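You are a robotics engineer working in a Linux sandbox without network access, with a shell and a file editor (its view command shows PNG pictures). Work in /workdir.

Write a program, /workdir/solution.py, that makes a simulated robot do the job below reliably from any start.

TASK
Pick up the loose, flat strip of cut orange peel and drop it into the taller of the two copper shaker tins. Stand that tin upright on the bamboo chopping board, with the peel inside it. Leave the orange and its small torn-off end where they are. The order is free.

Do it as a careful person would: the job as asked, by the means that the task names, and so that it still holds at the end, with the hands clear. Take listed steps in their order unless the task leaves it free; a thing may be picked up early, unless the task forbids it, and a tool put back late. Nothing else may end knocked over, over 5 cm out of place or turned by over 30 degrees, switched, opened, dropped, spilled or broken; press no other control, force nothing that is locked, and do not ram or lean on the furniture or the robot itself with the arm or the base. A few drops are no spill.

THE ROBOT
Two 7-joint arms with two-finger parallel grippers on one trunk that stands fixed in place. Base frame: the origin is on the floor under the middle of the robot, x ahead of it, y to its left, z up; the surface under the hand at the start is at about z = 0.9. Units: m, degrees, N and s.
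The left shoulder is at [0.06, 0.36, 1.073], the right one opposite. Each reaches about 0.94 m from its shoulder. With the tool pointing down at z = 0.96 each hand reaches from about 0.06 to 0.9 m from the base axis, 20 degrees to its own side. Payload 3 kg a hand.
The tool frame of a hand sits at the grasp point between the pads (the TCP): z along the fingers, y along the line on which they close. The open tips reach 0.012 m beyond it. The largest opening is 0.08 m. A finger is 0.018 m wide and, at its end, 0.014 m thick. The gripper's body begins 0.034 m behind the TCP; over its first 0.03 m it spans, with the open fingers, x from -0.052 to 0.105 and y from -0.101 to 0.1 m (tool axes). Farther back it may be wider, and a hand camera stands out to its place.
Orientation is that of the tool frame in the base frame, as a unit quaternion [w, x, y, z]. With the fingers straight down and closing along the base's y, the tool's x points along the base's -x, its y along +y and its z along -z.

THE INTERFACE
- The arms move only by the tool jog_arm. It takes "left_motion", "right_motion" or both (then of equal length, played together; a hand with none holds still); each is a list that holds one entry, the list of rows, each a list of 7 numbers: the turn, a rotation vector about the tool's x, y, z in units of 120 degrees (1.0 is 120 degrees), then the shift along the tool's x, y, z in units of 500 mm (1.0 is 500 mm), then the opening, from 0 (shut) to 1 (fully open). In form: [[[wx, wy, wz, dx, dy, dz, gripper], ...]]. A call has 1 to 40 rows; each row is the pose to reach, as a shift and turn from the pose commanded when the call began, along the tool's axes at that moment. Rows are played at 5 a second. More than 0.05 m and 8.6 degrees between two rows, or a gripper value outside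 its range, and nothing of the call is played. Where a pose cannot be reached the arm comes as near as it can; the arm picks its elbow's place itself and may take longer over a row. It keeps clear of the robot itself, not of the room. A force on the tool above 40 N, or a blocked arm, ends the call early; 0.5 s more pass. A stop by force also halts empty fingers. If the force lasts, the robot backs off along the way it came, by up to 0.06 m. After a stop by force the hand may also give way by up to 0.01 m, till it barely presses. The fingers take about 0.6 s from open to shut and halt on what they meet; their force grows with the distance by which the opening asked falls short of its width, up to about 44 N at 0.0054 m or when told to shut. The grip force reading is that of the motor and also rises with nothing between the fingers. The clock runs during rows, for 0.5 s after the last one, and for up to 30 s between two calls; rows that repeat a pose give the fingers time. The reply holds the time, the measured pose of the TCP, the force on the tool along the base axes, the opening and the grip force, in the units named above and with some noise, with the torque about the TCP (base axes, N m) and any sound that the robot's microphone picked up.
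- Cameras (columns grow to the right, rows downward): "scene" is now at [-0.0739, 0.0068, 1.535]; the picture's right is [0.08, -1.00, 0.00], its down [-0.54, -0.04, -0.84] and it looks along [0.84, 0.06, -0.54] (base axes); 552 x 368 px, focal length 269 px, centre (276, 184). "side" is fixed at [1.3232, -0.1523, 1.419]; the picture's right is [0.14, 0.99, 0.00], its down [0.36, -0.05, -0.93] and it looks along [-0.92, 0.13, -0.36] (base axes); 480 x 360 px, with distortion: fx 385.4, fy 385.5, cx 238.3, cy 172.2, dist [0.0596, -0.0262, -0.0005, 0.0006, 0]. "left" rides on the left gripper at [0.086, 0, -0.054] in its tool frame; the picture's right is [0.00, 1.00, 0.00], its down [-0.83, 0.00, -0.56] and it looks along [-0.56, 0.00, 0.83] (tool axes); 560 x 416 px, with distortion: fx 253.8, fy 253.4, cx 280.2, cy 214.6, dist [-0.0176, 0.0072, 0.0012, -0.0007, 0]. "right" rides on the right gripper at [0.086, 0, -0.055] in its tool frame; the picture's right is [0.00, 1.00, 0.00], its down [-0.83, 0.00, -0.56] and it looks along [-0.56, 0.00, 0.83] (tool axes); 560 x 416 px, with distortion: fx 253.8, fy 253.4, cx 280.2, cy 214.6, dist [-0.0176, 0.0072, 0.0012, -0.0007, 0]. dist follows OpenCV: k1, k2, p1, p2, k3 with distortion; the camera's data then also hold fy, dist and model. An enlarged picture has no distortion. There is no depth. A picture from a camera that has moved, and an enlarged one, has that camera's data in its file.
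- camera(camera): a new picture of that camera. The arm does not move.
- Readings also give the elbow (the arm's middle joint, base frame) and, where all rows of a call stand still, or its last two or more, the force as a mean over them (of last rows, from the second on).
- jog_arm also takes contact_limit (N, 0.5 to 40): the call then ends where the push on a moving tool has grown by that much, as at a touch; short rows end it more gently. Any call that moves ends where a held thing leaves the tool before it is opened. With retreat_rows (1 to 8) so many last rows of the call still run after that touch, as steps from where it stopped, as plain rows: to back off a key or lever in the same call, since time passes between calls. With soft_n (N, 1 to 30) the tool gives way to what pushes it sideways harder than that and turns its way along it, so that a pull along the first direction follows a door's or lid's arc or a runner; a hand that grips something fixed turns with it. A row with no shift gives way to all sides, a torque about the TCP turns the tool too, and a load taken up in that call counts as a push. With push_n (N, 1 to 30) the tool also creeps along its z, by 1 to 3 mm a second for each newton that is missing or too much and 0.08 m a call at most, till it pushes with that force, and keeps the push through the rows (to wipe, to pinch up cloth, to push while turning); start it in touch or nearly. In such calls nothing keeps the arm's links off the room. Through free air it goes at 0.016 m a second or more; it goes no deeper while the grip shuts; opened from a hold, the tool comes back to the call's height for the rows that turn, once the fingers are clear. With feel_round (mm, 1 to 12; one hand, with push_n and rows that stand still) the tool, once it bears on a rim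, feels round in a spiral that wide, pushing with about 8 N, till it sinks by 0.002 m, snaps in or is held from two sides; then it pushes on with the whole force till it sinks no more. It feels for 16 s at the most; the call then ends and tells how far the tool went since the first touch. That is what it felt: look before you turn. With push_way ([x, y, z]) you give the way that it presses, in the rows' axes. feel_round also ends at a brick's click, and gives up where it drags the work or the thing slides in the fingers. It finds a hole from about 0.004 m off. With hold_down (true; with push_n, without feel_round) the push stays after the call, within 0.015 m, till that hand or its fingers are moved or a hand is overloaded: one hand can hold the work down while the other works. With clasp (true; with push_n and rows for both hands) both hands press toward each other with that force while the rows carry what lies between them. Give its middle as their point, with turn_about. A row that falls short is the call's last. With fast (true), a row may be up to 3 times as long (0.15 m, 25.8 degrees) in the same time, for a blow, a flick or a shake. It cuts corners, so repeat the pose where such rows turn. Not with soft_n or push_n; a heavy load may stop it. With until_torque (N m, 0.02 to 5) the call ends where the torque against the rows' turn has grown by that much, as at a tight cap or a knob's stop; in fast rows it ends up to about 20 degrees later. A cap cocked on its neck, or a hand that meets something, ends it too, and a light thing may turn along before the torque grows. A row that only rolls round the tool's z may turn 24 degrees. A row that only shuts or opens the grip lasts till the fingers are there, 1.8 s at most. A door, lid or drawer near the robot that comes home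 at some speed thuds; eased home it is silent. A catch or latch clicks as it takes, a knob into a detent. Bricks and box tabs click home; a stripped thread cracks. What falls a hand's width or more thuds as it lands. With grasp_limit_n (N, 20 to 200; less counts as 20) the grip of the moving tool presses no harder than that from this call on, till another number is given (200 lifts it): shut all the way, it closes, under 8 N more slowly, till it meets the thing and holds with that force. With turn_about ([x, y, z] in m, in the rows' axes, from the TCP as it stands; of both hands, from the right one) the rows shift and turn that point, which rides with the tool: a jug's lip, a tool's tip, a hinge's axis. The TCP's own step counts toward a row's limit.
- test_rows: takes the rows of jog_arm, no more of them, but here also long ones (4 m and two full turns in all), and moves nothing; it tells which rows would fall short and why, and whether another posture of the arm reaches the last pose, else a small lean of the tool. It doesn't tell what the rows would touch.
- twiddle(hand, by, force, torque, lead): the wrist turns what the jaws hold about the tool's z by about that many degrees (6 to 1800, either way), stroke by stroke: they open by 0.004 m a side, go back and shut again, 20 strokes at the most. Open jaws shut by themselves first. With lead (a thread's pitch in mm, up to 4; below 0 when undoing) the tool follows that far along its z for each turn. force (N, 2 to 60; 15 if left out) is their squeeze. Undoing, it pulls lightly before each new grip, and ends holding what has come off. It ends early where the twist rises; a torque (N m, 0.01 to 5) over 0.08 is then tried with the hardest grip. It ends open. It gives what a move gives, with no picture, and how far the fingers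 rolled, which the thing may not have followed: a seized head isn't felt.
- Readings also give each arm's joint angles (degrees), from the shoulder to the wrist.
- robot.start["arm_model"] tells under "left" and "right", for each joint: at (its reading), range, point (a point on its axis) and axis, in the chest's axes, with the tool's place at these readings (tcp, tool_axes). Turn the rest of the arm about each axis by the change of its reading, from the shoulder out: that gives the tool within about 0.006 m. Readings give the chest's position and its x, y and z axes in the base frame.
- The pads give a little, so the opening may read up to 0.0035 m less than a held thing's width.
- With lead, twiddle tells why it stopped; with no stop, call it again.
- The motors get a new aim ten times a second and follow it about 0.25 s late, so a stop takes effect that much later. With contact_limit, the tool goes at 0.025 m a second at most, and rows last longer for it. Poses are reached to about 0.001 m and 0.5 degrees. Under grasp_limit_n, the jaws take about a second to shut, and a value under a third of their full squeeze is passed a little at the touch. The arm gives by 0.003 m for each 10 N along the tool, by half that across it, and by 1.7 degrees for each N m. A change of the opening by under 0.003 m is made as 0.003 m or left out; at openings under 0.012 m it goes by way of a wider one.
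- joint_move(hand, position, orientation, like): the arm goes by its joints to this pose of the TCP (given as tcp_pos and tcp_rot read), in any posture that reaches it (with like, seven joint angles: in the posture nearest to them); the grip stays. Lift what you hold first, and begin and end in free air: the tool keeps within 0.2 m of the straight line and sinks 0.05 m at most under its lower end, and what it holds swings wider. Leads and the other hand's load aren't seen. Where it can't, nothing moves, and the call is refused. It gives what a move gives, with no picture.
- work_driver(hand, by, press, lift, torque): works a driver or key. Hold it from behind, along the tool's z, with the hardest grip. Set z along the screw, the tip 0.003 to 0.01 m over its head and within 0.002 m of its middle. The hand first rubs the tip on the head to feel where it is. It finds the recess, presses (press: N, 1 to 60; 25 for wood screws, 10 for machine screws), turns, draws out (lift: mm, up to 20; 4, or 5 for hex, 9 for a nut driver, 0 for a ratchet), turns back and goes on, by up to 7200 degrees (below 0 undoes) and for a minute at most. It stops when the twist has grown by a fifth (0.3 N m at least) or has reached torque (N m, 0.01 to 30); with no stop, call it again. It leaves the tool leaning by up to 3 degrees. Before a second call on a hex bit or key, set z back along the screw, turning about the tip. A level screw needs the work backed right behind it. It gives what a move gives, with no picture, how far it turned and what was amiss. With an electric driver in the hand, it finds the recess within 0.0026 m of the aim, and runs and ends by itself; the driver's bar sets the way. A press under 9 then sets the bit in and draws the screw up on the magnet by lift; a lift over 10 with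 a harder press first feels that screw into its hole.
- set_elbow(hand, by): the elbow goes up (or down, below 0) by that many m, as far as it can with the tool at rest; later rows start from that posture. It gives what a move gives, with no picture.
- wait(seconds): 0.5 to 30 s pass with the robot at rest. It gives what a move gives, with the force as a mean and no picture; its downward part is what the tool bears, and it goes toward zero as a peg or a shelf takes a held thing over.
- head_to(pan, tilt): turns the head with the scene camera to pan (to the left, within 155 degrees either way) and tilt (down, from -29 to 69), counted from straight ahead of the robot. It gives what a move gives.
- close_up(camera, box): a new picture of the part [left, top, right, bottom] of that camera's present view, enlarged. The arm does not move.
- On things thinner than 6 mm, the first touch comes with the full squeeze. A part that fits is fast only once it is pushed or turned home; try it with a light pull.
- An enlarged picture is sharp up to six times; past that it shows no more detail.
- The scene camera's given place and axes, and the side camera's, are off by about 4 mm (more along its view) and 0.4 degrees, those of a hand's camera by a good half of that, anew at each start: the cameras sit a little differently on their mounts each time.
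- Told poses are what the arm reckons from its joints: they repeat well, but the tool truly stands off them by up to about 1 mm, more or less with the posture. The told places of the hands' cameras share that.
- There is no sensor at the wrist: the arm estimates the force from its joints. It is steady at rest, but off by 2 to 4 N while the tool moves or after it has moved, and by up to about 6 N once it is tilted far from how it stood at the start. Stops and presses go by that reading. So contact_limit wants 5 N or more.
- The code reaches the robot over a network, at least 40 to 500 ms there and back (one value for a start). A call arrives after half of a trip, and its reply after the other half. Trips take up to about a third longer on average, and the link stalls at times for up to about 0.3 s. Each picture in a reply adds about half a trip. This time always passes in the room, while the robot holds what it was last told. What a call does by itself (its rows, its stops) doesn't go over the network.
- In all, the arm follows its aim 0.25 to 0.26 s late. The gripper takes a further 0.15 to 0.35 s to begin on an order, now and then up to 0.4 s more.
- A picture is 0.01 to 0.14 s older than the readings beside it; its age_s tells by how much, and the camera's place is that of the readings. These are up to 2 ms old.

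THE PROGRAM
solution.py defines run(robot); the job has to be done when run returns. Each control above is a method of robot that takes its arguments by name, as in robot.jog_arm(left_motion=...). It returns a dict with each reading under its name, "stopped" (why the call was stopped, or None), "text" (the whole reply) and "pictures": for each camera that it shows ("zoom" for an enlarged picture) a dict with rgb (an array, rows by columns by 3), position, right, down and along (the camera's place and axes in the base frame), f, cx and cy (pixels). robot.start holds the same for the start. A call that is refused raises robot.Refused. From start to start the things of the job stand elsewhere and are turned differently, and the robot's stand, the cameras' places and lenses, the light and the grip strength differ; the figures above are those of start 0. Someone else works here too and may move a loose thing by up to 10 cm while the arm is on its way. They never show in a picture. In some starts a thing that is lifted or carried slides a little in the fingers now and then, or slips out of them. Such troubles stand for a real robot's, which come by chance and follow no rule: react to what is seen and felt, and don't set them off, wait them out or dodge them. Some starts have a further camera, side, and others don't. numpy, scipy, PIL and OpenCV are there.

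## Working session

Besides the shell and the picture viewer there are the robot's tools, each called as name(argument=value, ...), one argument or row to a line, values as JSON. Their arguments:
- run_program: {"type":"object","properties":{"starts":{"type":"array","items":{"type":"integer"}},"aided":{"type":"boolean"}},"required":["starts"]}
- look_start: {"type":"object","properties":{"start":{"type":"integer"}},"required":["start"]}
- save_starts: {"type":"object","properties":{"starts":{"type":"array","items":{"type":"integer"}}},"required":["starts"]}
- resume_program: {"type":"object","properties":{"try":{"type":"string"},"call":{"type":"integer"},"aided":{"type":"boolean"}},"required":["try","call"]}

Start 0 reads:
time_s: 0.0
left_tcp_pos: [0.4753, 0.2203, 1.3554]
left_tcp_rot: [0.0, 0.0, 1.0, 0.0]
left_contact_force: [0.0, 0.0, 0.0]
left_wrist_torque: [0.0, 0.0, 0.0]
left_opening: 0.0801
left_grip_force: 0.0
left_joint angles: [8.2, -16.1, 8.1, 93.5, 2.3, 102.4, 16.5]
left_elbow: [0.0489, 0.35, 1.3991]
right_tcp_pos: [0.5268, -0.2916, 1.3007]
right_tcp_rot: [0.0, 0.0, 1.0, 0.0]
right_contact_force: [0.0, 0.0, 0.0]
right_wrist_torque: [0.0, 0.0, 0.0]
right_opening: 0.0801
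right_grip_force: 0.1
right_joint angles: [2.8, -13.6, 4.6, 99.6, 1.1, 93.9, 7.4]
right_elbow: [0.065, -0.353, 1.3991]
chest position: [-0.0001, 0.0001, 1.0728]
chest axes: [[1.0, 0.0, 0.0], [0.0, 1.0, 0.0], [0.0, 0.0, 1.0]]
head pan, tilt: [4.3, 32.6]
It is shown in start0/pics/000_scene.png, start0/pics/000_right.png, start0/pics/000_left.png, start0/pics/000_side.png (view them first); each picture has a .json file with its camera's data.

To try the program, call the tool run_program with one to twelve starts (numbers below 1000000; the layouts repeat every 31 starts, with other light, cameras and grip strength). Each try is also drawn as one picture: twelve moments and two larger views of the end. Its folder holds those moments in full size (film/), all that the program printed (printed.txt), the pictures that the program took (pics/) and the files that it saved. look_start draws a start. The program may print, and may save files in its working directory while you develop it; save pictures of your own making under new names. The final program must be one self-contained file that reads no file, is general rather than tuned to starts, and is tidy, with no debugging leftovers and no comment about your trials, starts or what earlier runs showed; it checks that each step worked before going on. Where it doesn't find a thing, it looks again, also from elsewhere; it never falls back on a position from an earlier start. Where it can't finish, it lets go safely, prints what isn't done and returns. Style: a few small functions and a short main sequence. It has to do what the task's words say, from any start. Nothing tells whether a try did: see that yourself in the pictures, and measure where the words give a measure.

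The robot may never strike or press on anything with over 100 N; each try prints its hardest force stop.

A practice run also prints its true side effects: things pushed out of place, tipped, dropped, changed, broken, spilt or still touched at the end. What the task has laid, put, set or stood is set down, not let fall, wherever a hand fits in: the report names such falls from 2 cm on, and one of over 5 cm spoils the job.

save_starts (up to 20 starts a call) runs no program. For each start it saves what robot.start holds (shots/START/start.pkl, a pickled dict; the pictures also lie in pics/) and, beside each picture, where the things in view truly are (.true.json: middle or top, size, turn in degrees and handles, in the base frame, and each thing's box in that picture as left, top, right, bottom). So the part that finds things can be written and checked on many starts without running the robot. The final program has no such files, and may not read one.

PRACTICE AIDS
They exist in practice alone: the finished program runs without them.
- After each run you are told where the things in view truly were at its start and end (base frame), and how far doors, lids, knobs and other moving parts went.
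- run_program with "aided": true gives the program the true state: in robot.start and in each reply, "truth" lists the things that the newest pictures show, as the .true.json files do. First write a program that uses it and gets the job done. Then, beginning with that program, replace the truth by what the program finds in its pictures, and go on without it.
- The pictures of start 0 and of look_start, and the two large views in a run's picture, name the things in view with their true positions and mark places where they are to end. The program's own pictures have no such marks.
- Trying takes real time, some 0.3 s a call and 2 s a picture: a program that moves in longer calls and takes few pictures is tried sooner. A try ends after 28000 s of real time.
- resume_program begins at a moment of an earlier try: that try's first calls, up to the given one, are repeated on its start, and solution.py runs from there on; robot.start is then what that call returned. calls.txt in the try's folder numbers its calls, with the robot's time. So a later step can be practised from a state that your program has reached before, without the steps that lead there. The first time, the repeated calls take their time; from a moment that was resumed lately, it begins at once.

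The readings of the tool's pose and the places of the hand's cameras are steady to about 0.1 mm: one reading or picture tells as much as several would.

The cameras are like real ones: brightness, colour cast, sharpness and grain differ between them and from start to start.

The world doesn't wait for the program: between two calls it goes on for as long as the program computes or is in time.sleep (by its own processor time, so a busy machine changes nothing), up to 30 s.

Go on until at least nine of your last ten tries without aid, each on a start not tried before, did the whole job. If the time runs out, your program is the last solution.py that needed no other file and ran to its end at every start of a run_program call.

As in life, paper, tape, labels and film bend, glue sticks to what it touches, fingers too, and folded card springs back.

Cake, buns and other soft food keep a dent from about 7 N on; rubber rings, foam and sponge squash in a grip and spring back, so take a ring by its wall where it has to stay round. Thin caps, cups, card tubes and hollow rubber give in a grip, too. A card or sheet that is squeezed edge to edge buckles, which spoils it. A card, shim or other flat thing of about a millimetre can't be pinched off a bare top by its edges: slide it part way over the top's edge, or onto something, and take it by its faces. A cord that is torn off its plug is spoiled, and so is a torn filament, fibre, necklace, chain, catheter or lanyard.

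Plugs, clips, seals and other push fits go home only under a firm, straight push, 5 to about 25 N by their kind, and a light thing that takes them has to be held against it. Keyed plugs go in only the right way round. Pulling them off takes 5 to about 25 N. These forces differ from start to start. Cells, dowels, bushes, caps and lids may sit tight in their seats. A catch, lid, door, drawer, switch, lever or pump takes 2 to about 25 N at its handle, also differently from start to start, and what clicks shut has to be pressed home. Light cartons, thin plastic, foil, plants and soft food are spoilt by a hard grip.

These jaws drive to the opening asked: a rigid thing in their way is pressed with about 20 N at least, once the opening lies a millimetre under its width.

```bash
cd /workdir && ls -laR . | head -50 && cat start0/pics/*.json; nproc; python3 -c "import cv2, scipy, numpy; print(cv2.__version__, scipy.__version__, numpy.__version__)"; pip list 2>/dev/null
```

```text
.:
total 16
drwxr-xr-x  4 agent agent 4096 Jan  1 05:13 .
drwxr-xr-x 22 root  root  4096 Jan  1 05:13 ..
drwxr-xr-x  2 agent agent 4096 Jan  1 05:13 pics
drwxr-xr-x  3 agent agent 4096 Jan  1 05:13 start0

./pics:
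total 8
drwxr-xr-x 2 agent agent 4096 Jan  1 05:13 .
drwxr-xr-x 4 agent agent 4096 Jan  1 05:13 ..

./start0:
total 12
drwxr-xr-x 3 agent agent 4096 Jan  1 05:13 .
drwxr-xr-x 4 agent agent 4096 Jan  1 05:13 ..
drwxr-xr-x 2 agent agent 4096 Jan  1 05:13 pics

./start0/pics:
total 1328
drwxr-xr-x 2 agent agent   4096 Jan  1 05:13 .
drwxr-xr-x 3 agent agent   4096 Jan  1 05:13 ..
-rw-r--r-- 1 agent agent    275 Jan  1  1970 000_left.json
-rw-r--r-- 1 agent agent 322145 Jan  1  1970 000_left.png
-rw-r--r-- 1 agent agent    270 Jan  1  1970 000_right.json
-rw-r--r-- 1 agent agent 379154 Jan  1  1970 000_right.png
-rw-r--r-- 1 agent agent    198 Jan  1  1970 000_scene.json
-rw-r--r-- 1 agent agent 347366 Jan  1  1970 000_scene.png
-rw-r--r-- 1 agent agent    275 Jan  1  1970 000_side.json
-rw-r--r-- 1 agent agent 282286 Jan  1  1970 000_side.png
{"position": [0.3908, 0.2201, 1.4098], "right": [0.0003, 1.0, -0.0005], "down": [0.8271, 0.0001, 0.5622], "along": [0.5622, -0.0006, -0.8271], "f": 253.8, "cx": 280.2, "cy": 214.6, "fy": 253.4, "dist": [-0.0176, 0.0072, 0.0012, -0.0007, 0], "model": "radial", "age_s": 0.028}{"position": [0.4408, -0.292, 1.355], "right": [0.0002, 1.0, -0.0003], "down": [0.8272, -0.0, 0.562], "along": [0.562, -0.0004, -0.8272], "f": 253.8, "cx": 280.2, "cy": 214.6, "fy": 253.4, "dist": [-0.0176, 0.0072, 0.0012, -0.0007, 0], "model": "radial", "age_s": 0.021}{"position": [-0.0739, 0.0068, 1.535], "right": [0.0754, -0.9972, 0.0], "down": [-0.5366, -0.0406, -0.8429], "along": [0.8405, 0.0636, -0.5381], "f": 269.0, "cx": 276.0, "cy": 184.0, "age_s": 0.031}{"position": [1.3232, -0.1523, 1.419], "right": [0.144, 0.9896, 0.0], "down": [0.3603, -0.0524, -0.9313], "along": [-0.9216, 0.1341, -0.3641], "f": 385.4, "cx": 238.3, "cy": 172.2, "fy": 385.5, "dist": [0.0596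, -0.0262, -0.0005, 0.0006, 0], "model": "radial", "age_s": 0.028}2
4.12.0 1.16.1 2.3.5
```

View /workdir/start0/pics/000_scene.png

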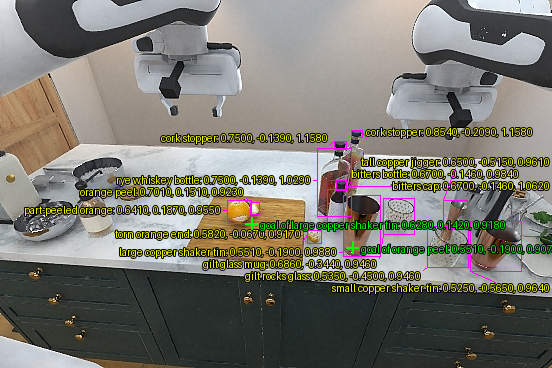

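View /workdir/start0/pics/000_right.png

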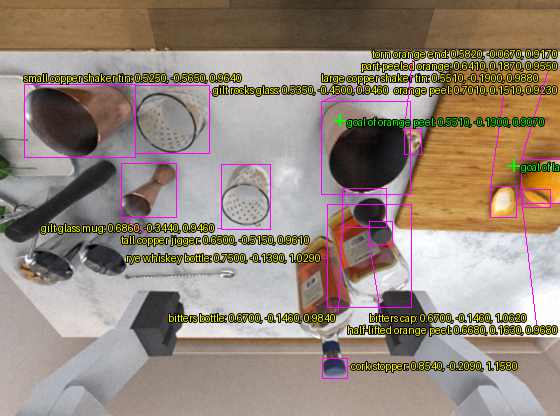

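View /workdir/start0/pics/000_left.png

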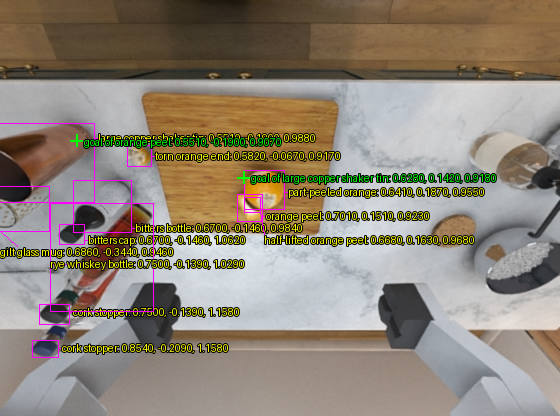

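View /workdir/start0/pics/000_side.png

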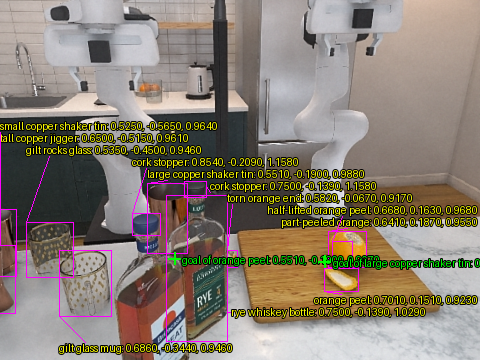

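save_starts(
  starts=[0,1,2,3,4,5,6,7,8,9,10,11,12,13,14,15,16,17,18,19],
)

```text
shots/0: start.pkl, pics/000_scene.true.json, pics/000_right.true.json, pics/000_left.true.json, pics/000_side.true.json
shots/1: start.pkl, pics/000_scene.true.json, pics/000_right.true.json, pics/000_left.true.json, pics/000_side.true.json
shots/2: start.pkl, pics/000_scene.true.json, pics/000_right.true.json, pics/000_left.true.json, pics/000_side.true.json
shots/3: start.pkl, pics/000_scene.true.json, pics/000_right.true.json, pics/000_left.true.json, pics/000_side.true.json
shots/4: start.pkl, pics/000_scene.true.json, pics/000_right.true.json, pics/000_left.true.json, pics/000_side.true.json
shots/5: start.pkl, pics/000_scene.true.json, pics/000_right.true.json, pics/000_left.true.json, pics/000_side.true.json
shots/6: start.pkl, pics/000_scene.true.json, pics/000_right.true.json, pics/000_left.true.json, pics/000_side.true.json
shots/7: start.pkl, pics/000_scene.true.json, pics/000_right.true.json, pics/000_left.true.json, pics/000_side.true.json
shots/8: start.pkl, pics/000_scene.true.json, pics/000_right.true.json, pics/000_left.true.json, pics/000_side.true.json
shots/9: start.pkl, pics/000_scene.true.json, pics/000_right.true.json, pics/000_left.true.json, pics/000_side.true.json
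shots/10: start.pkl, pics/000_scene.true.json, pics/000_right.true.json, pics/000_left.true.json, pics/000_side.true.json
shots/11: start.pkl, pics/000_scene.true.json, pics/000_right.true.json, pics/000_left.true.json, pics/000_side.true.json
shots/12: start.pkl, pics/000_scene.true.json, pics/000_right.true.json, pics/000_left.true.json, pics/000_side.true.json
shots/13: start.pkl, pics/000_scene.true.json, pics/000_right.true.json, pics/000_left.true.json, pics/000_side.true.json
shots/14: start.pkl, pics/000_scene.true.json, pics/000_right.true.json, pics/000_left.true.json, pics/000_side.true.json
shots/15: start.pkl, pics/000_scene.true.json, pics/000_right.true.json, pics/000_left.true.json, pics/000_side.true.json
shots/16: start.pkl, pics/000_scene.true.json, pics/000_right.true.json, pics/000_left.true.json, pics/000_side.true.json
shots/17: start.pkl, pics/000_scene.true.json, pics/000_right.true.json, pics/000_left.true.json, pics/000_side.true.json
shots/18: start.pkl, pics/000_scene.true.json, pics/000_right.true.json, pics/000_left.true.json, pics/000_side.true.json
shots/19: start.pkl, pics/000_scene.true.json, pics/000_right.true.json, pics/000_left.true.json, pics/000_side.true.json
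```

```bash
cd /workdir && ls shots shots/0 shots/0/pics && cat shots/0/pics/000_right.true.json && python3 -c "
import pickle
d=pickle.load(open('shots/0/start.pkl','rb'))
for k,v in d.items():
    if k=='pictures':
        for c,p in v.items(): print(c,{a:(b if a!='rgb' else b.shape) for a,b in p.items()})
    else: print(k,':',v)
"
```

```text
shots:
0
1
10
11
12
13
14
15
16
17
18
19
2
3
4
5
6
7
8
9

shots/0:
pics
start.pkl

shots/0/pics:
000_left.json
000_left.png
000_left.true.json
000_right.json
000_right.png
000_right.true.json
000_scene.json
000_scene.png
000_scene.true.json
000_side.json
000_side.png
000_side.true.json
{"time_s": 0.0, "things": [{"name": "orange peel", "centre": [0.701, 0.151, 0.923], "corners": [[0.67, 0.151, 0.923], [0.676, 0.13, 0.926], [0.732, 0.146, 0.924], [0.714, 0.175, 0.925]], "top_z": 0.928, "box": [490, 186, 516, 217]}, {"name": "large copper shaker tin", "centre": [0.551, -0.19, 0.988], "size": [0.092, 0.09, 0.176], "yaw": -89.0, "tilt": 0, "foot_top_z": [0.9, 1.076], "box": [321, 101, 410, 194]}, {"name": "chopping board", "top": [0.628, 0.142, 0.918], "size": [0.33, 0.28], "yaw": 88.0}, {"name": "cork stopper", "centre": [0.75, -0.139, 1.158], "size": [0.035, 0.035, 0.032], "yaw": 129.0, "tilt": 0, "foot_top_z": [1.141, 1.174]}, {"name": "bitters cap", "centre": [0.67, -0.146, 1.062], "size": [0.028, 0.028, 0.02], "yaw": 112.0, "tilt": 0, "foot_top_z": [1.052, 1.072], "box": [369, 221, 392, 244]}, {"name": "cork stopper", "centre": [0.854, -0.209, 1.158], "size": [0.035, 0.035, 0.032], "yaw": 142.0, "tilt": 0, "foot_top_z": [1.141, 1.174], "box": [322, 358, 347, 378]}, {"name": "bitters bottle", "centre": [0.67, -0.146, 0.984], "size": [0.052, 0.052, 0.169], "yaw": 112.0, "tilt": 0, "foot_top_z": [0.9, 1.069], "box": [342, 188, 386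, 227]}, {"name": "gilt glass mug", "centre": [0.686, -0.344, 0.946], "size": [0.12, 0.08, 0.092], "yaw": 18.0, "tilt": 0, "foot_top_z": [0.9, 0.992], "box": [221, 164, 270, 229]}, {"name": "gilt rocks glass", "centre": [0.535, -0.45, 0.946], "size": [0.082, 0.08, 0.092], "yaw": 110.0, "tilt": 0, "foot_top_z": [0.9, 0.992], "box": [135, 85, 209, 153]}, {"name": "rye whiskey bottle", "centre": [0.75, -0.139, 1.029], "size": [0.101, 0.058, 0.258], "yaw": 129.0, "tilt": 0, "foot_top_z": [0.9, 1.158], "box": [327, 204, 411, 307]}, {"name": "tall copper jigger", "centre": [0.65, -0.515, 0.961], "size": [0.045, 0.044, 0.121], "yaw": 90.0, "tilt": 0, "foot_top_z": [0.9, 1.021], "box": [121, 163, 176, 217]}, {"name": "small copper shaker tin", "centre": [0.525, -0.565, 0.964], "size": [0.086, 0.084, 0.128], "yaw": 90.0, "tilt": 0, "foot_top_z": [0.9, 1.028], "box": [24, 84, 135, 157]}, {"name": "part-peeled orange", "centre": [0.641, 0.187, 0.955], "size": [0.079, 0.078, 0.074], "yaw": 90.0, "tilt": 0, "foot_top_z": [0.919, 0.992], "box": [521, 159, 574, 203]}, {"name": "half-lifted orange peel", "centre": [0.668, 0.163, 0.968], "size": [0.032, 0.028, 0.046], "yaw": 90.0, "tilt": 0, "foot_top_z": [0.945, 0.991], "box": [522, 189, 550, 207]}, {"name": "torn orange end", "centre": [0.582, -0.067, 0.917], "size": [0.043, 0.042, 0.034], "yaw": 90.0, "tilt": 0, "foot_top_z": [0.9, 0.934], "box": [404, 128, 421, 154]}]}stopped : None
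text : time_s: 0.0
left_tcp_pos: [0.4753, 0.2203, 1.3554]
left_tcp_rot: [0.0, 0.0, 1.0, 0.0]
left_contact_force: [0.0, 0.0, 0.0]
left_wrist_torque: [0.0, 0.0, 0.0]
left_opening: 0.0801
left_grip_force: 0.0
left_joint angles: [8.2, -16.1, 8.1, 93.5, 2.3, 102.4, 16.5]
left_elbow: [0.0489, 0.35, 1.3991]
right_tcp_pos: [0.5268, -0.2916, 1.3007]
right_tcp_rot: [0.0, 0.0, 1.0, 0.0]
right_contact_force: [0.0, 0.0, 0.0]
right_wrist_torque: [0.0, 0.0, 0.0]
right_opening: 0.0801
right_grip_force: 0.1
right_joint angles: [2.8, -13.6, 4.6, 99.6, 1.1, 93.9, 7.4]
right_elbow: [0.065, -0.353, 1.3991]
chest position: [-0.0001, 0.0001, 1.0728]
chest axes: [[1.0, 0.0, 0.0], [0.0, 1.0, 0.0], [0.0, 0.0, 1.0]]
head pan, tilt: [4.3, 32.6]
time_s : 0.0
left_tcp_pos : [0.4753, 0.2203, 1.3554]
left_tcp_rot : [0.0, 0.0, 1.0, 0.0]
left_contact_force : [0.0, 0.0, 0.0]
left_wrist_torque : [0.0, 0.0, 0.0]
left_opening : 0.0801
left_grip_force : 0.0
left_joint angles : [8.2, -16.1, 8.1, 93.5, 2.3, 102.4, 16.5]
left_elbow : [0.0489, 0.35, 1.3991]
right_tcp_pos : [0.5268, -0.2916, 1.3007]
right_tcp_rot : [0.0, 0.0, 1.0, 0.0]
right_contact_force : [0.0, 0.0, 0.0]
right_wrist_torque : [0.0, 0.0, 0.0]
right_opening : 0.0801
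right_grip_force : 0.1
right_joint angles : [2.8, -13.6, 4.6, 99.6, 1.1, 93.9, 7.4]
right_elbow : [0.065, -0.353, 1.3991]
chest position : [-0.0001, 0.0001, 1.0728]
chest axes : [[1.0, 0.0, 0.0], [0.0, 1.0, 0.0], [0.0, 0.0, 1.0]]
head pan, tilt : [4.3, 32.6]
scene {'position': array([-0.0739,  0.0068,  1.535 ]), 'right': array([ 0.0754, -0.9972,  0.    ]), 'down': array([-0.5366, -0.0406, -0.8429]), 'along': array([ 0.8405,  0.0636, -0.5381]), 'f': 269.0, 'cx': 276.0, 'cy': 184.0, 'age_s': 0.031, 'rgb': (368, 552, 3)}
right {'position': array([ 0.4408, -0.292 ,  1.355 ]), 'right': array([ 2.e-04,  1.e+00, -3.e-04]), 'down': array([ 0.8272, -0.    ,  0.562 ]), 'along': array([ 5.620e-01, -4.000e-04, -8.272e-01]), 'f': 253.8, 'cx': 280.2, 'cy': 214.6, 'fy': 253.4, 'dist': array([-0.0176,  0.0072,  0.0012, -0.0007,  0.    ]), 'model': 'radial', 'age_s': 0.021, 'rgb': (416, 560, 3)}
left {'position': array([0.3908, 0.2201, 1.4098]), 'right': array([ 3.e-04,  1.e+00, -5.e-04]), 'down': array([8.271e-01, 1.000e-04, 5.622e-01]), 'along': array([ 5.622e-01, -6.000e-04, -8.271e-01]), 'f': 253.8, 'cx': 280.2, 'cy': 214.6, 'fy': 253.4, 'dist': array([-0.0176,  0.0072,  0.0012, -0.0007,  0.    ]), 'model': 'radial', 'age_s': 0.028, 'rgb': (416, 560, 3)}
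side {'position': array([ 1.3232, -0.1523,  1.419 ]), 'right': array([0.144 , 0.9896, 0.    ]), 'down': array([ 0.3603, -0.0524, -0.9313]), 'along': array([-0.9216,  0.1341, -0.3641]), 'f': 385.4, 'cx': 238.3, 'cy': 172.2, 'fy': 385.5, 'dist': array([ 0.0596, -0.0262, -0.0005,  0.0006,  0.    ]), 'model': 'radial', 'age_s': 0.028, 'rgb': (360, 480, 3)}
arm_model : {'left': {'at': [8.16, -16.08, 8.13, 93.49, 2.3, 102.43, 16.45], 'range': [[-164.0, 164.0], [-99.0, 99.0], [-164.0, 164.0], [6.0, 174.0], [-164.0, 164.0], [-33.0, 179.0], [-209.0, 119.0]], 'point': [[0.06, 0.36, 0.0], [0.06, 0.36, 0.0], [-0.0266, 0.3724, 0.3036], [0.0494, 0.3497, 0.3263], [0.3911, 0.2453, 0.4894], [0.3911, 0.2453, 0.4894], [0.4754, 0.2203, 0.3824]], 'axis': [[0.0, 0.0, -1.0], [0.1419, 0.9899, 0.0], [0.2742, -0.0393, -0.9609], [0.275, 0.9606, 0.0392], [-0.9365, 0.2769, -0.2152], [0.2835, 0.959, 0.0], [0.0001, -0.0001, 1.0]], 'slides': [False, False, False, False, False, False, False], 'tcp': [0.4754, 0.2203, 0.2824], 'tool_axes': [[-1.0, 0.0003, 0.0001], [0.0003, 1.0, 0.0001], [-0.0001, 0.0001, -1.0]]}, 'right': {'at': [2.81, -13.56, 4.64, 99.64, 1.1, 93.89, 7.4], 'range': [[-164.0, 164.0], [-99.0, 99.0], [-164.0, 164.0], [6.0, 174.0], [-164.0, 164.0], [-33.0, 179.0], [-209.0, 119.0]], 'point': [[0.06, -0.36, 0.0], [0.06, -0.36, 0.0], [-0.014, -0.3636, 0.3072], [0.0655, -0.3531, 0.3265], [0.4397, -0.303, 0.4348], [0.4397, -0.303, 0.4348], [0.5269, -0.2916, 0.3277]], 'axis': [[0.0, 0.0, 1.0], [-0.049, 0.9988, 0.0], [-0.2342, -0.0115, 0.9721], [-0.1273, 0.9917, -0.019], [0.9894, 0.1283, 0.0677], [-0.1286, 0.9917, 0.0002], [-0.0002, 0.0002, -1.0]], 'slides': [False, False, False, False, False, False, False], 'tcp': [0.5269, -0.2916, 0.2277], 'tool_axes': [[-1.0, 0.0001, 0.0002], [0.0001, 1.0, 0.0002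], [-0.0002, 0.0002, -1.0]]}}
```

save_starts(
  starts=[20,21,22,23,24,25,26,27,28,29,30,31,32,33,34,35,36,37,38,39],
)

```text
shots/20: start.pkl, pics/000_scene.true.json, pics/000_right.true.json, pics/000_left.true.json, pics/000_side.true.json
shots/21: start.pkl, pics/000_scene.true.json, pics/000_right.true.json, pics/000_left.true.json, pics/000_side.true.json
shots/22: start.pkl, pics/000_scene.true.json, pics/000_right.true.json, pics/000_left.true.json, pics/000_side.true.json
shots/23: start.pkl, pics/000_scene.true.json, pics/000_right.true.json, pics/000_left.true.json, pics/000_side.true.json
shots/24: start.pkl, pics/000_scene.true.json, pics/000_right.true.json, pics/000_left.true.json, pics/000_side.true.json
shots/25: start.pkl, pics/000_scene.true.json, pics/000_right.true.json, pics/000_left.true.json, pics/000_side.true.json
shots/26: start.pkl, pics/000_scene.true.json, pics/000_right.true.json, pics/000_left.true.json, pics/000_side.true.json
shots/27: start.pkl, pics/000_scene.true.json, pics/000_right.true.json, pics/000_left.true.json, pics/000_side.true.json
shots/28: start.pkl, pics/000_scene.true.json, pics/000_right.true.json, pics/000_left.true.json, pics/000_side.true.json
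shots/29: start.pkl, pics/000_scene.true.json, pics/000_right.true.json, pics/000_left.true.json, pics/000_side.true.json
shots/30: start.pkl, pics/000_scene.true.json, pics/000_right.true.json, pics/000_left.true.json, pics/000_side.true.json
shots/31: start.pkl, pics/000_scene.true.json, pics/000_right.true.json, pics/000_left.true.json, pics/000_side.true.json
shots/32: start.pkl, pics/000_scene.true.json, pics/000_right.true.json, pics/000_left.true.json, pics/000_side.true.json
shots/33: start.pkl, pics/000_scene.true.json, pics/000_right.true.json, pics/000_left.true.json, pics/000_side.true.json
shots/34: start.pkl, pics/000_scene.true.json, pics/000_right.true.json, pics/000_left.true.json, pics/000_side.true.json
shots/35: start.pkl, pics/000_scene.true.json, pics/000_right.true.json, pics/000_left.true.json, pics/000_side.true.json
shots/36: start.pkl, pics/000_scene.true.json, pics/000_right.true.json, pics/000_left.true.json, pics/000_side.true.json
shots/37: start.pkl, pics/000_scene.true.json, pics/000_right.true.json, pics/000_left.true.json, pics/000_side.true.json
shots/38: start.pkl, pics/000_scene.true.json, pics/000_right.true.json, pics/000_left.true.json, pics/000_side.true.json
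shots/39: start.pkl, pics/000_scene.true.json, pics/000_right.true.json, pics/000_left.true.json, pics/000_side.true.json
```

```bash
cd /workdir && mkdir -p dev && cat > dev/common.py <<'E'
import pickle, json, glob, os, numpy as np, cv2
def load(s):
    d=pickle.load(open(f'/workdir/shots/{s}/start.pkl','rb'))
    T={}
    for f in glob.glob(f'/workdir/shots/{s}/pics/*.true.json'):
        for t in json.load(open(f))['things']:
            k=t['name']
            if k=='cork stopper': k+=str(t['centre'][:2])
            T.setdefault(k,t)
    return d,T
def starts():
    return sorted(int(x) for x in os.listdir('/workdir/shots'))
def save(name,rgb): cv2.imwrite(name,cv2.cvtColor(rgb,cv2.COLOR_RGB2BGR))
def sheet(ims,n):
    h=max(i.shape[0] for i in ims); w=max(i.shape[1] for i in ims)
    rows=(len(ims)+n-1)//n
    o=np.zeros((rows*h,n*w,3),np.uint8)
    for k,i in enumerate(ims):
        o[(k//n)*h:(k//n)*h+i.shape[0],(k%n)*w:(k%n)*w+i.shape[1]]=i
    return o
E
cd dev && python3 -c "
from common import *
for s in starts():
    d,T=load(s)
    def g(n):
        t=T.get(n)
        if not t: return None
        return t.get('centre',t.get('top'))
    b=T.get('chopping board',{})
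    print(s,'peel',g('orange peel'),'tin',g('large copper shaker tin'),T.get('large copper shaker tin',{}).get('size'),'board',g('chopping board'),b.get('size'),b.get('yaw'),'or',g('part-peeled orange'),'end',g('torn orange end'),'small',g('small copper shaker tin'),'side' in d['pictures'])
"
```

```text
0 peel [0.701, 0.151, 0.923] tin [0.551, -0.19, 0.988] [0.092, 0.09, 0.176] board [0.628, 0.142, 0.918] [0.33, 0.28] 88.0 or [0.641, 0.187, 0.955] end [0.582, -0.067, 0.917] small [0.525, -0.565, 0.964] True
1 peel [0.651, 0.202, 0.923] tin [0.482, -0.128, 0.988] [0.092, 0.09, 0.176] board [0.578, 0.193, 0.918] [0.33, 0.28] 88.0 or None end None small None True
2 peel [0.701, 0.102, 0.923] tin [0.526, -0.247, 0.988] [0.092, 0.09, 0.176] board [0.628, 0.093, 0.918] [0.33, 0.28] 88.0 or [0.641, 0.138, 0.955] end None small None True
3 peel [0.701, 0.151, 0.923] tin [0.542, -0.257, 0.988] [0.092, 0.09, 0.176] board [0.628, 0.142, 0.918] [0.33, 0.28] 88.0 or [0.641, 0.187, 0.955] end None small [0.525, -0.565, 0.964] True
4 peel [0.701, 0.201, 0.923] tin [0.496, -0.201, 0.988] [0.092, 0.09, 0.176] board [0.628, 0.192, 0.918] [0.33, 0.28] 88.0 or None end None small None True
5 peel [0.701, 0.152, 0.923] tin [0.511, -0.251, 0.988] [0.092, 0.09, 0.176] board [0.628, 0.143, 0.918] [0.33, 0.28] 88.0 or [0.641, 0.188, 0.955] end None small [0.525, -0.565, 0.964] True
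6 peel [0.701, 0.102, 0.923] tin [0.562, -0.21, 0.988] [0.092, 0.09, 0.176] board [0.628, 0.093, 0.918] [0.33, 0.28] 88.0 or [0.641, 0.138, 0.955] end None small None True
7 peel [0.651, 0.201, 0.923] tin [0.477, -0.2, 0.988] [0.092, 0.09, 0.176] board [0.578, 0.192, 0.918] [0.33, 0.28] 88.0 or [0.591, 0.237, 0.955] end None small None True
8 peel [0.701, 0.152, 0.923] tin [0.561, -0.21, 0.988] [0.092, 0.09, 0.176] board [0.628, 0.143, 0.918] [0.33, 0.28] 88.0 or [0.641, 0.188, 0.955] end None small None True
9 peel [0.701, 0.151, 0.923] tin [0.529, -0.212, 0.988] [0.092, 0.09, 0.176] board [0.628, 0.142, 0.918] [0.33, 0.28] 88.0 or [0.641, 0.187, 0.955] end [0.582, -0.067, 0.917] small None True
10 peel [0.701, 0.201, 0.923] tin [0.524, -0.142, 0.988] [0.092, 0.09, 0.176] board [0.628, 0.192, 0.918] [0.33, 0.28] 88.0 or [0.641, 0.237, 0.955] end None small None True
11 peel [0.651, 0.101, 0.923] tin [0.505, -0.219, 0.988] [0.092, 0.09, 0.176] board [0.578, 0.092, 0.918] [0.33, 0.28] 88.0 or None end None small None True
12 peel [0.651, 0.152, 0.923] tin [0.503, -0.157, 0.988] [0.092, 0.09, 0.176] board [0.578, 0.143, 0.918] [0.33, 0.28] 88.0 or None end None small None True
13 peel [0.701, 0.151, 0.923] tin [0.53, -0.238, 0.988] [0.092, 0.09, 0.176] board [0.628, 0.142, 0.918] [0.33, 0.28] 88.0 or [0.641, 0.187, 0.955] end None small None True
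14 peel [0.651, 0.152, 0.923] tin [0.477, -0.183, 0.988] [0.092, 0.09, 0.176] board [0.578, 0.143, 0.918] [0.33, 0.28] 88.0 or [0.591, 0.188, 0.955] end [0.532, -0.067, 0.917] small None True
15 peel [0.651, 0.101, 0.923] tin [0.454, -0.298, 0.988] [0.092, 0.09, 0.176] board [0.578, 0.092, 0.918] [0.33, 0.28] 88.0 or [0.591, 0.137, 0.955] end None small [0.475, -0.615, 0.964] True
16 peel [0.701, 0.151, 0.923] tin [0.526, -0.169, 0.988] [0.092, 0.09, 0.176] board [0.628, 0.142, 0.918] [0.33, 0.28] 88.0 or [0.641, 0.187, 0.955] end [0.582, -0.067, 0.917] small None True
17 peel [0.701, 0.151, 0.923] tin [0.542, -0.213, 0.988] [0.092, 0.09, 0.176] board [0.628, 0.142, 0.918] [0.33, 0.28] 88.0 or None end None small None True
18 peel [0.701, 0.201, 0.923] tin [0.558, -0.132, 0.988] [0.092, 0.09, 0.176] board [0.628, 0.192, 0.918] [0.33, 0.28] 88.0 or [0.641, 0.237, 0.955] end None small None True
19 peel [0.701, 0.152, 0.923] tin [0.515, -0.192, 0.988] [0.092, 0.09, 0.176] board [0.628, 0.143, 0.918] [0.33, 0.28] 88.0 or [0.641, 0.188, 0.955] end None small None True
20 peel [0.651, 0.102, 0.923] tin [0.473, -0.22, 0.988] [0.092, 0.09, 0.176] board [0.578, 0.093, 0.918] [0.33, 0.28] 88.0 or [0.591, 0.138, 0.955] end [0.532, -0.117, 0.917] small None True
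21 peel [0.651, 0.201, 0.923] tin [0.479, -0.107, 0.988] [0.092, 0.09, 0.176] board [0.578, 0.192, 0.918] [0.33, 0.28] 88.0 or [0.591, 0.237, 0.955] end None small None True
22 peel [0.701, 0.151, 0.923] tin [0.561, -0.21, 0.988] [0.092, 0.09, 0.176] board [0.628, 0.142, 0.918] [0.33, 0.28] 88.0 or [0.641, 0.187, 0.955] end [0.582, -0.067, 0.917] small None True
23 peel [0.651, 0.102, 0.923] tin [0.49, -0.338, 0.988] [0.092, 0.09, 0.176] board [0.578, 0.093, 0.918] [0.33, 0.28] 88.0 or [0.591, 0.138, 0.955] end None small None True
24 peel [0.701, 0.202, 0.923] tin [0.574, -0.096, 0.988] [0.092, 0.09, 0.176] board [0.628, 0.193, 0.918] [0.33, 0.28] 88.0 or [0.641, 0.238, 0.955] end None small None True
25 peel [0.651, 0.102, 0.923] tin [0.49, -0.211, 0.988] [0.092, 0.09, 0.176] board [0.578, 0.093, 0.918] [0.33, 0.28] 88.0 or [0.591, 0.138, 0.955] end [0.532, -0.117, 0.917] small None True
26 peel [0.701, 0.152, 0.923] tin [0.501, -0.17, 0.988] [0.092, 0.09, 0.176] board [0.628, 0.143, 0.918] [0.33, 0.28] 88.0 or [0.641, 0.188, 0.955] end None small None True
27 peel [0.701, 0.201, 0.923] tin [0.519, -0.238, 0.988] [0.092, 0.09, 0.176] board [0.628, 0.192, 0.918] [0.33, 0.28] 88.0 or [0.641, 0.237, 0.955] end [0.582, -0.017, 0.917] small None True
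28 peel [0.651, 0.152, 0.923] tin [0.49, -0.295, 0.988] [0.092, 0.09, 0.176] board [0.578, 0.143, 0.918] [0.33, 0.28] 88.0 or None end None small None True
29 peel [0.701, 0.152, 0.923] tin [0.552, -0.284, 0.988] [0.092, 0.09, 0.176] board [0.628, 0.143, 0.918] [0.33, 0.28] 88.0 or None end None small [0.525, -0.565, 0.964] True
30 peel [0.701, 0.151, 0.923] tin [0.568, -0.183, 0.988] [0.092, 0.09, 0.176] board [0.628, 0.142, 0.918] [0.33, 0.28] 88.0 or [0.641, 0.187, 0.955] end None small None True
31 peel [0.701, 0.151, 0.923] tin [0.551, -0.19, 0.988] [0.092, 0.09, 0.176] board [0.628, 0.142, 0.918] [0.33, 0.28] 88.0 or [0.641, 0.187, 0.955] end None small None True
32 peel [0.651, 0.201, 0.923] tin [0.482, -0.128, 0.988] [0.092, 0.09, 0.176] board [0.578, 0.192, 0.918] [0.33, 0.28] 88.0 or [0.591, 0.237, 0.955] end None small None True
33 peel [0.701, 0.101, 0.923] tin [0.526, -0.247, 0.988] [0.092, 0.09, 0.176] board [0.628, 0.092, 0.918] [0.33, 0.28] 88.0 or [0.641, 0.137, 0.955] end None small None True
34 peel [0.701, 0.151, 0.923] tin [0.542, -0.257, 0.988] [0.092, 0.09, 0.176] board [0.628, 0.142, 0.918] [0.33, 0.28] 88.0 or [0.641, 0.187, 0.955] end None small None True
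35 peel [0.701, 0.201, 0.923] tin [0.496, -0.201, 0.988] [0.092, 0.09, 0.176] board [0.628, 0.192, 0.918] [0.33, 0.28] 88.0 or [0.641, 0.237, 0.955] end None small None True
36 peel [0.701, 0.151, 0.923] tin [0.511, -0.251, 0.988] [0.092, 0.09, 0.176] board [0.628, 0.142, 0.918] [0.33, 0.28] 88.0 or None end None small None True
37 peel [0.701, 0.101, 0.923] tin [0.562, -0.21, 0.988] [0.092, 0.09, 0.176] board [0.628, 0.092, 0.918] [0.33, 0.28] 88.0 or [0.641, 0.137, 0.955] end [0.582, -0.117, 0.917] small None True
38 peel [0.651, 0.201, 0.923] tin [0.477, -0.2, 0.988] [0.092, 0.09, 0.176] board [0.578, 0.192, 0.918] [0.33, 0.28] 88.0 or [0.591, 0.237, 0.955] end None small None True
39 peel [0.701, 0.152, 0.923] tin [0.561, -0.21, 0.988] [0.092, 0.09, 0.176] board [0.628, 0.143, 0.918] [0.33, 0.28] 88.0 or None end [0.582, -0.067, 0.917] small None True
```

```bash
cd /workdir/dev && python3 -c "
from common import *
for cam in ['scene','left','right']:
    save(f'sheet_{cam}.png',sheet([load(s)[0]['pictures'][cam]['rgb'] for s in [1,2,4,11,15,23,24,28,29]],3))
for s in starts():
    d,T=load(s)
    print(s,d['left_tcp_pos'],d['right_tcp_pos'],d['head pan, tilt'],d['left_tcp_rot'],d['pictures']['scene']['f'],d['pictures']['left']['f'],d['pictures']['left']['rgb'].shape, d['pictures']['scene']['position'])
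names=set()
for s in starts():
    d,T=load(s)
    names|={k[:12] if k.startswith('cork') else k for k in T}
print(names)
"
```

```text
0 [0.4753, 0.2203, 1.3554] [0.5268, -0.2916, 1.3007] [4.3, 32.6] [0.0, 0.0, 1.0, 0.0] 269.0 253.8 (416, 560, 3) [-0.0739  0.0068  1.535 ]
1 [0.4326, 0.2193, 1.3755] [0.5738, -0.2253, 1.3154] [12.7, 51.0] [0.0, -0.001, 1.0, 0.0] 254.0 253.8 (416, 560, 3) [-0.089   0.0169  1.5079]
2 [0.4764, 0.0948, 1.363] [0.475, -0.2366, 1.3418] [-14.5, 46.3] [0.0, -0.001, 1.0, 0.0] 229.5 253.8 (416, 560, 3) [-0.0855 -0.0203  1.5143]
3 [0.4986, 0.1514, 1.3004] [0.4926, -0.291, 1.3073] [2.4, 42.0] [-0.001, 0.001, 1.0, 0.0] 216.5 253.8 (416, 560, 3) [-0.0795  0.0035  1.5206]
4 [0.4839, 0.1785, 1.3726] [0.4446, -0.1937, 1.3883] [-5.8, 32.7] [0.0, 0.0, 1.0, 0.0] 271.0 253.8 (416, 560, 3) [-0.0742 -0.0091  1.5347]
5 [0.4699, 0.1213, 1.3446] [0.5268, -0.3358, 1.3046] [3.9, 39.8] [0.0, -0.001, 1.0, 0.001] 219.3 253.8 (416, 560, 3) [-0.0781  0.0058  1.5238]
6 [0.577, 0.2305, 1.3217] [0.4801, -0.2091, 1.3692] [9.3, 47.5] [0.0, -0.001, 1.0, 0.0] 270.8 253.8 (416, 560, 3) [-0.085   0.0129  1.5125]
7 [0.4555, 0.1675, 1.3721] [0.4596, -0.1566, 1.3562] [-1.4, 33.3] [0.0, -0.001, 1.0, 0.0] 235.9 253.8 (416, 560, 3) [-0.074  -0.0022  1.5339]
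8 [0.4606, 0.1525, 1.3063] [0.4753, -0.2555, 1.3483] [12.5, 50.4] [0.0, -0.001, 1.0, 0.0] 231.6 253.8 (416, 560, 3) [-0.0883  0.0166  1.5087]
9 [0.5125, 0.1759, 1.3104] [0.5409, -0.2234, 1.3033] [3.9, 52.3] [0.0, 0.0, 1.0, 0.001] 208.7 253.8 (416, 560, 3) [-0.0885  0.0052  1.5062]
10 [0.4861, 0.1764, 1.3333] [0.4671, -0.1313, 1.3866] [-4.3, 29.7] [0.0, 0.001, 1.0, 0.0] 207.8 253.8 (416, 560, 3) [-0.0727 -0.0069  1.5394]
11 [0.4016, 0.0824, 1.3823] [0.4878, -0.2265, 1.3812] [2.7, 45.1] [0.001, 0.0, 1.0, 0.0] 275.0 253.8 (416, 560, 3) [-0.082   0.0038  1.516 ]
12 [0.393, 0.1184, 1.3947] [0.4963, -0.177, 1.3518] [-6.5, 34.7] [0.0, 0.0, 1.0, 0.0] 245.8 253.8 (416, 560, 3) [-0.0753 -0.0101  1.5316]
13 [0.5593, 0.1478, 1.3211] [0.4268, -0.2306, 1.3277] [-6.9, 33.2] [-0.001, 0.0, 1.0, 0.001] 214.1 253.8 (416, 560, 3) [-0.0746 -0.0109  1.5339]
14 [0.4634, 0.1431, 1.3669] [0.5559, -0.2004, 1.3168] [5.8, 51.6] [0.0, 0.0, 1.0, 0.0] 267.7 253.8 (416, 560, 3) [-0.088   0.0077  1.5071]
15 [0.4813, 0.0596, 1.3243] [0.5772, -0.3694, 1.3057] [0.1, 45.7] [0.0, 0.0, 1.0, 0.0] 285.9 253.8 (416, 560, 3) [-8.2400e-02  1.0000e-04  1.5151e+00]
16 [0.5563, 0.1677, 1.2947] [0.5109, -0.2888, 1.3373] [-5.6, 41.4] [0.0, 0.0, 1.0, 0.0] 228.7 253.8 (416, 560, 3) [-0.0794 -0.0084  1.5215]
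17 [0.4589, 0.1576, 1.3722] [0.4422, -0.2006, 1.3674] [-11.0, 33.8] [0.0, -0.001, 1.0, 0.0] 205.7 253.8 (416, 560, 3) [-0.0759 -0.0171  1.533 ]
18 [0.5089, 0.1908, 1.3288] [0.4641, -0.1416, 1.3942] [2.0, 38.6] [0.0, 0.0, 1.0, 0.0] 275.1 253.8 (416, 560, 3) [-0.0771  0.0031  1.5256]
19 [0.4639, 0.1425, 1.3503] [0.498, -0.2661, 1.3488] [-7.1, 37.2] [0.0, -0.001, 1.0, 0.0] 278.1 253.8 (416, 560, 3) [-0.0769 -0.0109  1.5278]
20 [0.4618, 0.1477, 1.3351] [0.484, -0.2593, 1.3133] [-12.1, 48.5] [0.0, 0.0, 1.0, 0.0] 252.8 253.8 (416, 560, 3) [-0.0865 -0.0166  1.5112]
21 [0.447, 0.1893, 1.3609] [0.4723, -0.1111, 1.3729] [-5.6, 33.5] [0.0, -0.001, 1.0, 0.0] 212.3 253.8 (416, 560, 3) [-0.0745 -0.0087  1.5335]
22 [0.539, 0.1918, 1.3308] [0.5331, -0.2163, 1.3283] [-6.4, 33.5] [0.0, 0.0, 1.0, 0.0] 274.8 253.8 (416, 560, 3) [-0.0746 -0.01    1.5335]
23 [0.5645, 0.1281, 1.2919] [0.4423, -0.3279, 1.3549] [-11.3, 40.4] [0.0, 0.0, 1.0, 0.0] 242.4 253.8 (416, 560, 3) [-0.08   -0.0169  1.5228]
24 [0.5293, 0.2491, 1.339] [0.4705, -0.1199, 1.3811] [4.0, 43.5] [0.001, -0.001, 1.0, -0.001] 254.7 253.8 (416, 560, 3) [-0.0808  0.0058  1.5184]
25 [0.5162, 0.122, 1.3083] [0.4773, -0.2345, 1.3226] [-10.3, 46.2] [0.001, -0.001, 1.0, 0.002] 225.0 253.8 (416, 560, 3) [-0.0841 -0.0145  1.5145]
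26 [0.5316, 0.2504, 1.3678] [0.4258, -0.232, 1.3909] [7.5, 45.9] [0.0, 0.0, 1.0, 0.0] 276.5 253.8 (416, 560, 3) [-0.0832  0.0106  1.5149]
27 [0.4648, 0.1402, 1.3436] [0.53, -0.2117, 1.3086] [-5.9, 30.0] [0.0, 0.0, 1.0, 0.0] 209.9 253.8 (416, 560, 3) [-0.0729 -0.0094  1.5391]
28 [0.4587, 0.1574, 1.3847] [0.4331, -0.3027, 1.3364] [-8.5, 31.6] [0.001, -0.001, 1.0, 0.0] 241.9 253.8 (416, 560, 3) [-0.0742 -0.0134  1.5364]
29 [0.3945, 0.1143, 1.3965] [0.5363, -0.2911, 1.3195] [0.1, 28.9] [0.0, -0.001, 1.0, 0.0] 215.3 253.8 (416, 560, 3) [-7.2000e-02  1.0000e-04  1.5409e+00]
30 [0.4926, 0.2001, 1.3104] [0.586, -0.3208, 1.3353] [9.5, 38.1] [0.0, 0.0, 1.0, 0.0] 223.5 253.8 (416, 560, 3) [-0.0779  0.0143  1.5264]
31 [0.5287, 0.2076, 1.3194] [0.4283, -0.2271, 1.3751] [10.4, 47.3] [0.0, 0.0, 1.0, 0.0] 263.4 253.8 (416, 560, 3) [-0.085   0.0145  1.513 ]
32 [0.5593, 0.2336, 1.3067] [0.4984, -0.212, 1.3524] [9.8, 43.2] [0.0, 0.0, 1.0, 0.0] 231.1 253.8 (416, 560, 3) [-0.0816  0.0143  1.5187]
33 [0.4589, 0.1569, 1.3485] [0.4184, -0.2464, 1.3682] [3.5, 39.0] [0.0, 0.0, 1.0, 0.0] 236.9 253.8 (416, 560, 3) [-0.0775  0.0053  1.5251]
34 [0.4533, 0.1726, 1.339] [0.4039, -0.2691, 1.3773] [7.5, 39.5] [-0.001, 0.001, 1.0, 0.0] 208.4 253.8 (416, 560, 3) [-0.0784  0.0112  1.5243]
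35 [0.4888, 0.2022, 1.3693] [0.4528, -0.1756, 1.3617] [-4.6, 47.0] [0.0, 0.0, 1.0, 0.0] 209.9 253.8 (416, 560, 3) [-0.0838 -0.0065  1.5132]
36 [0.4458, 0.1908, 1.379] [0.4714, -0.2974, 1.3508] [5.8, 35.7] [0.0, 0.0, 1.0, 0.0] 215.4 253.8 (416, 560, 3) [-0.0758  0.009   1.5301]
37 [0.5095, 0.1939, 1.3747] [0.5843, -0.2911, 1.304] [-0.8, 36.8] [0.0, 0.0, 1.0, 0.0] 274.6 253.8 (416, 560, 3) [-7.6000e-02 -1.2000e-03  1.5284e+00]
38 [0.4512, 0.1783, 1.3363] [0.4274, -0.2304, 1.3659] [-0.2, 50.1] [0.0, 0.0, 1.0, 0.0] 246.2 253.8 (416, 560, 3) [-8.630e-02 -2.000e-04  1.509e+00]
39 [0.4538, 0.1704, 1.3761] [0.5375, -0.2553, 1.2997] [10.3, 33.9] [0.0, 0.0, 1.0, 0.0] 222.0 253.8 (416, 560, 3) [-0.0758  0.0161  1.5329]
{'large copper shaker tin', 'bamboo chopping board', 'bitters bottle', 'tall copper jigger', 'cork stopper', 'small copper shaker tin', 'black muddler', 'half-lifted orange peel', 'syrup pump', 'orange peel', 'gilt glass mug', 'rye whiskey bottle', 'wheat whiskey bottle', 'part-peeled orange', 'gilt rocks glass', 'bitters cap', 'chopping board', 'torn orange end'}
```

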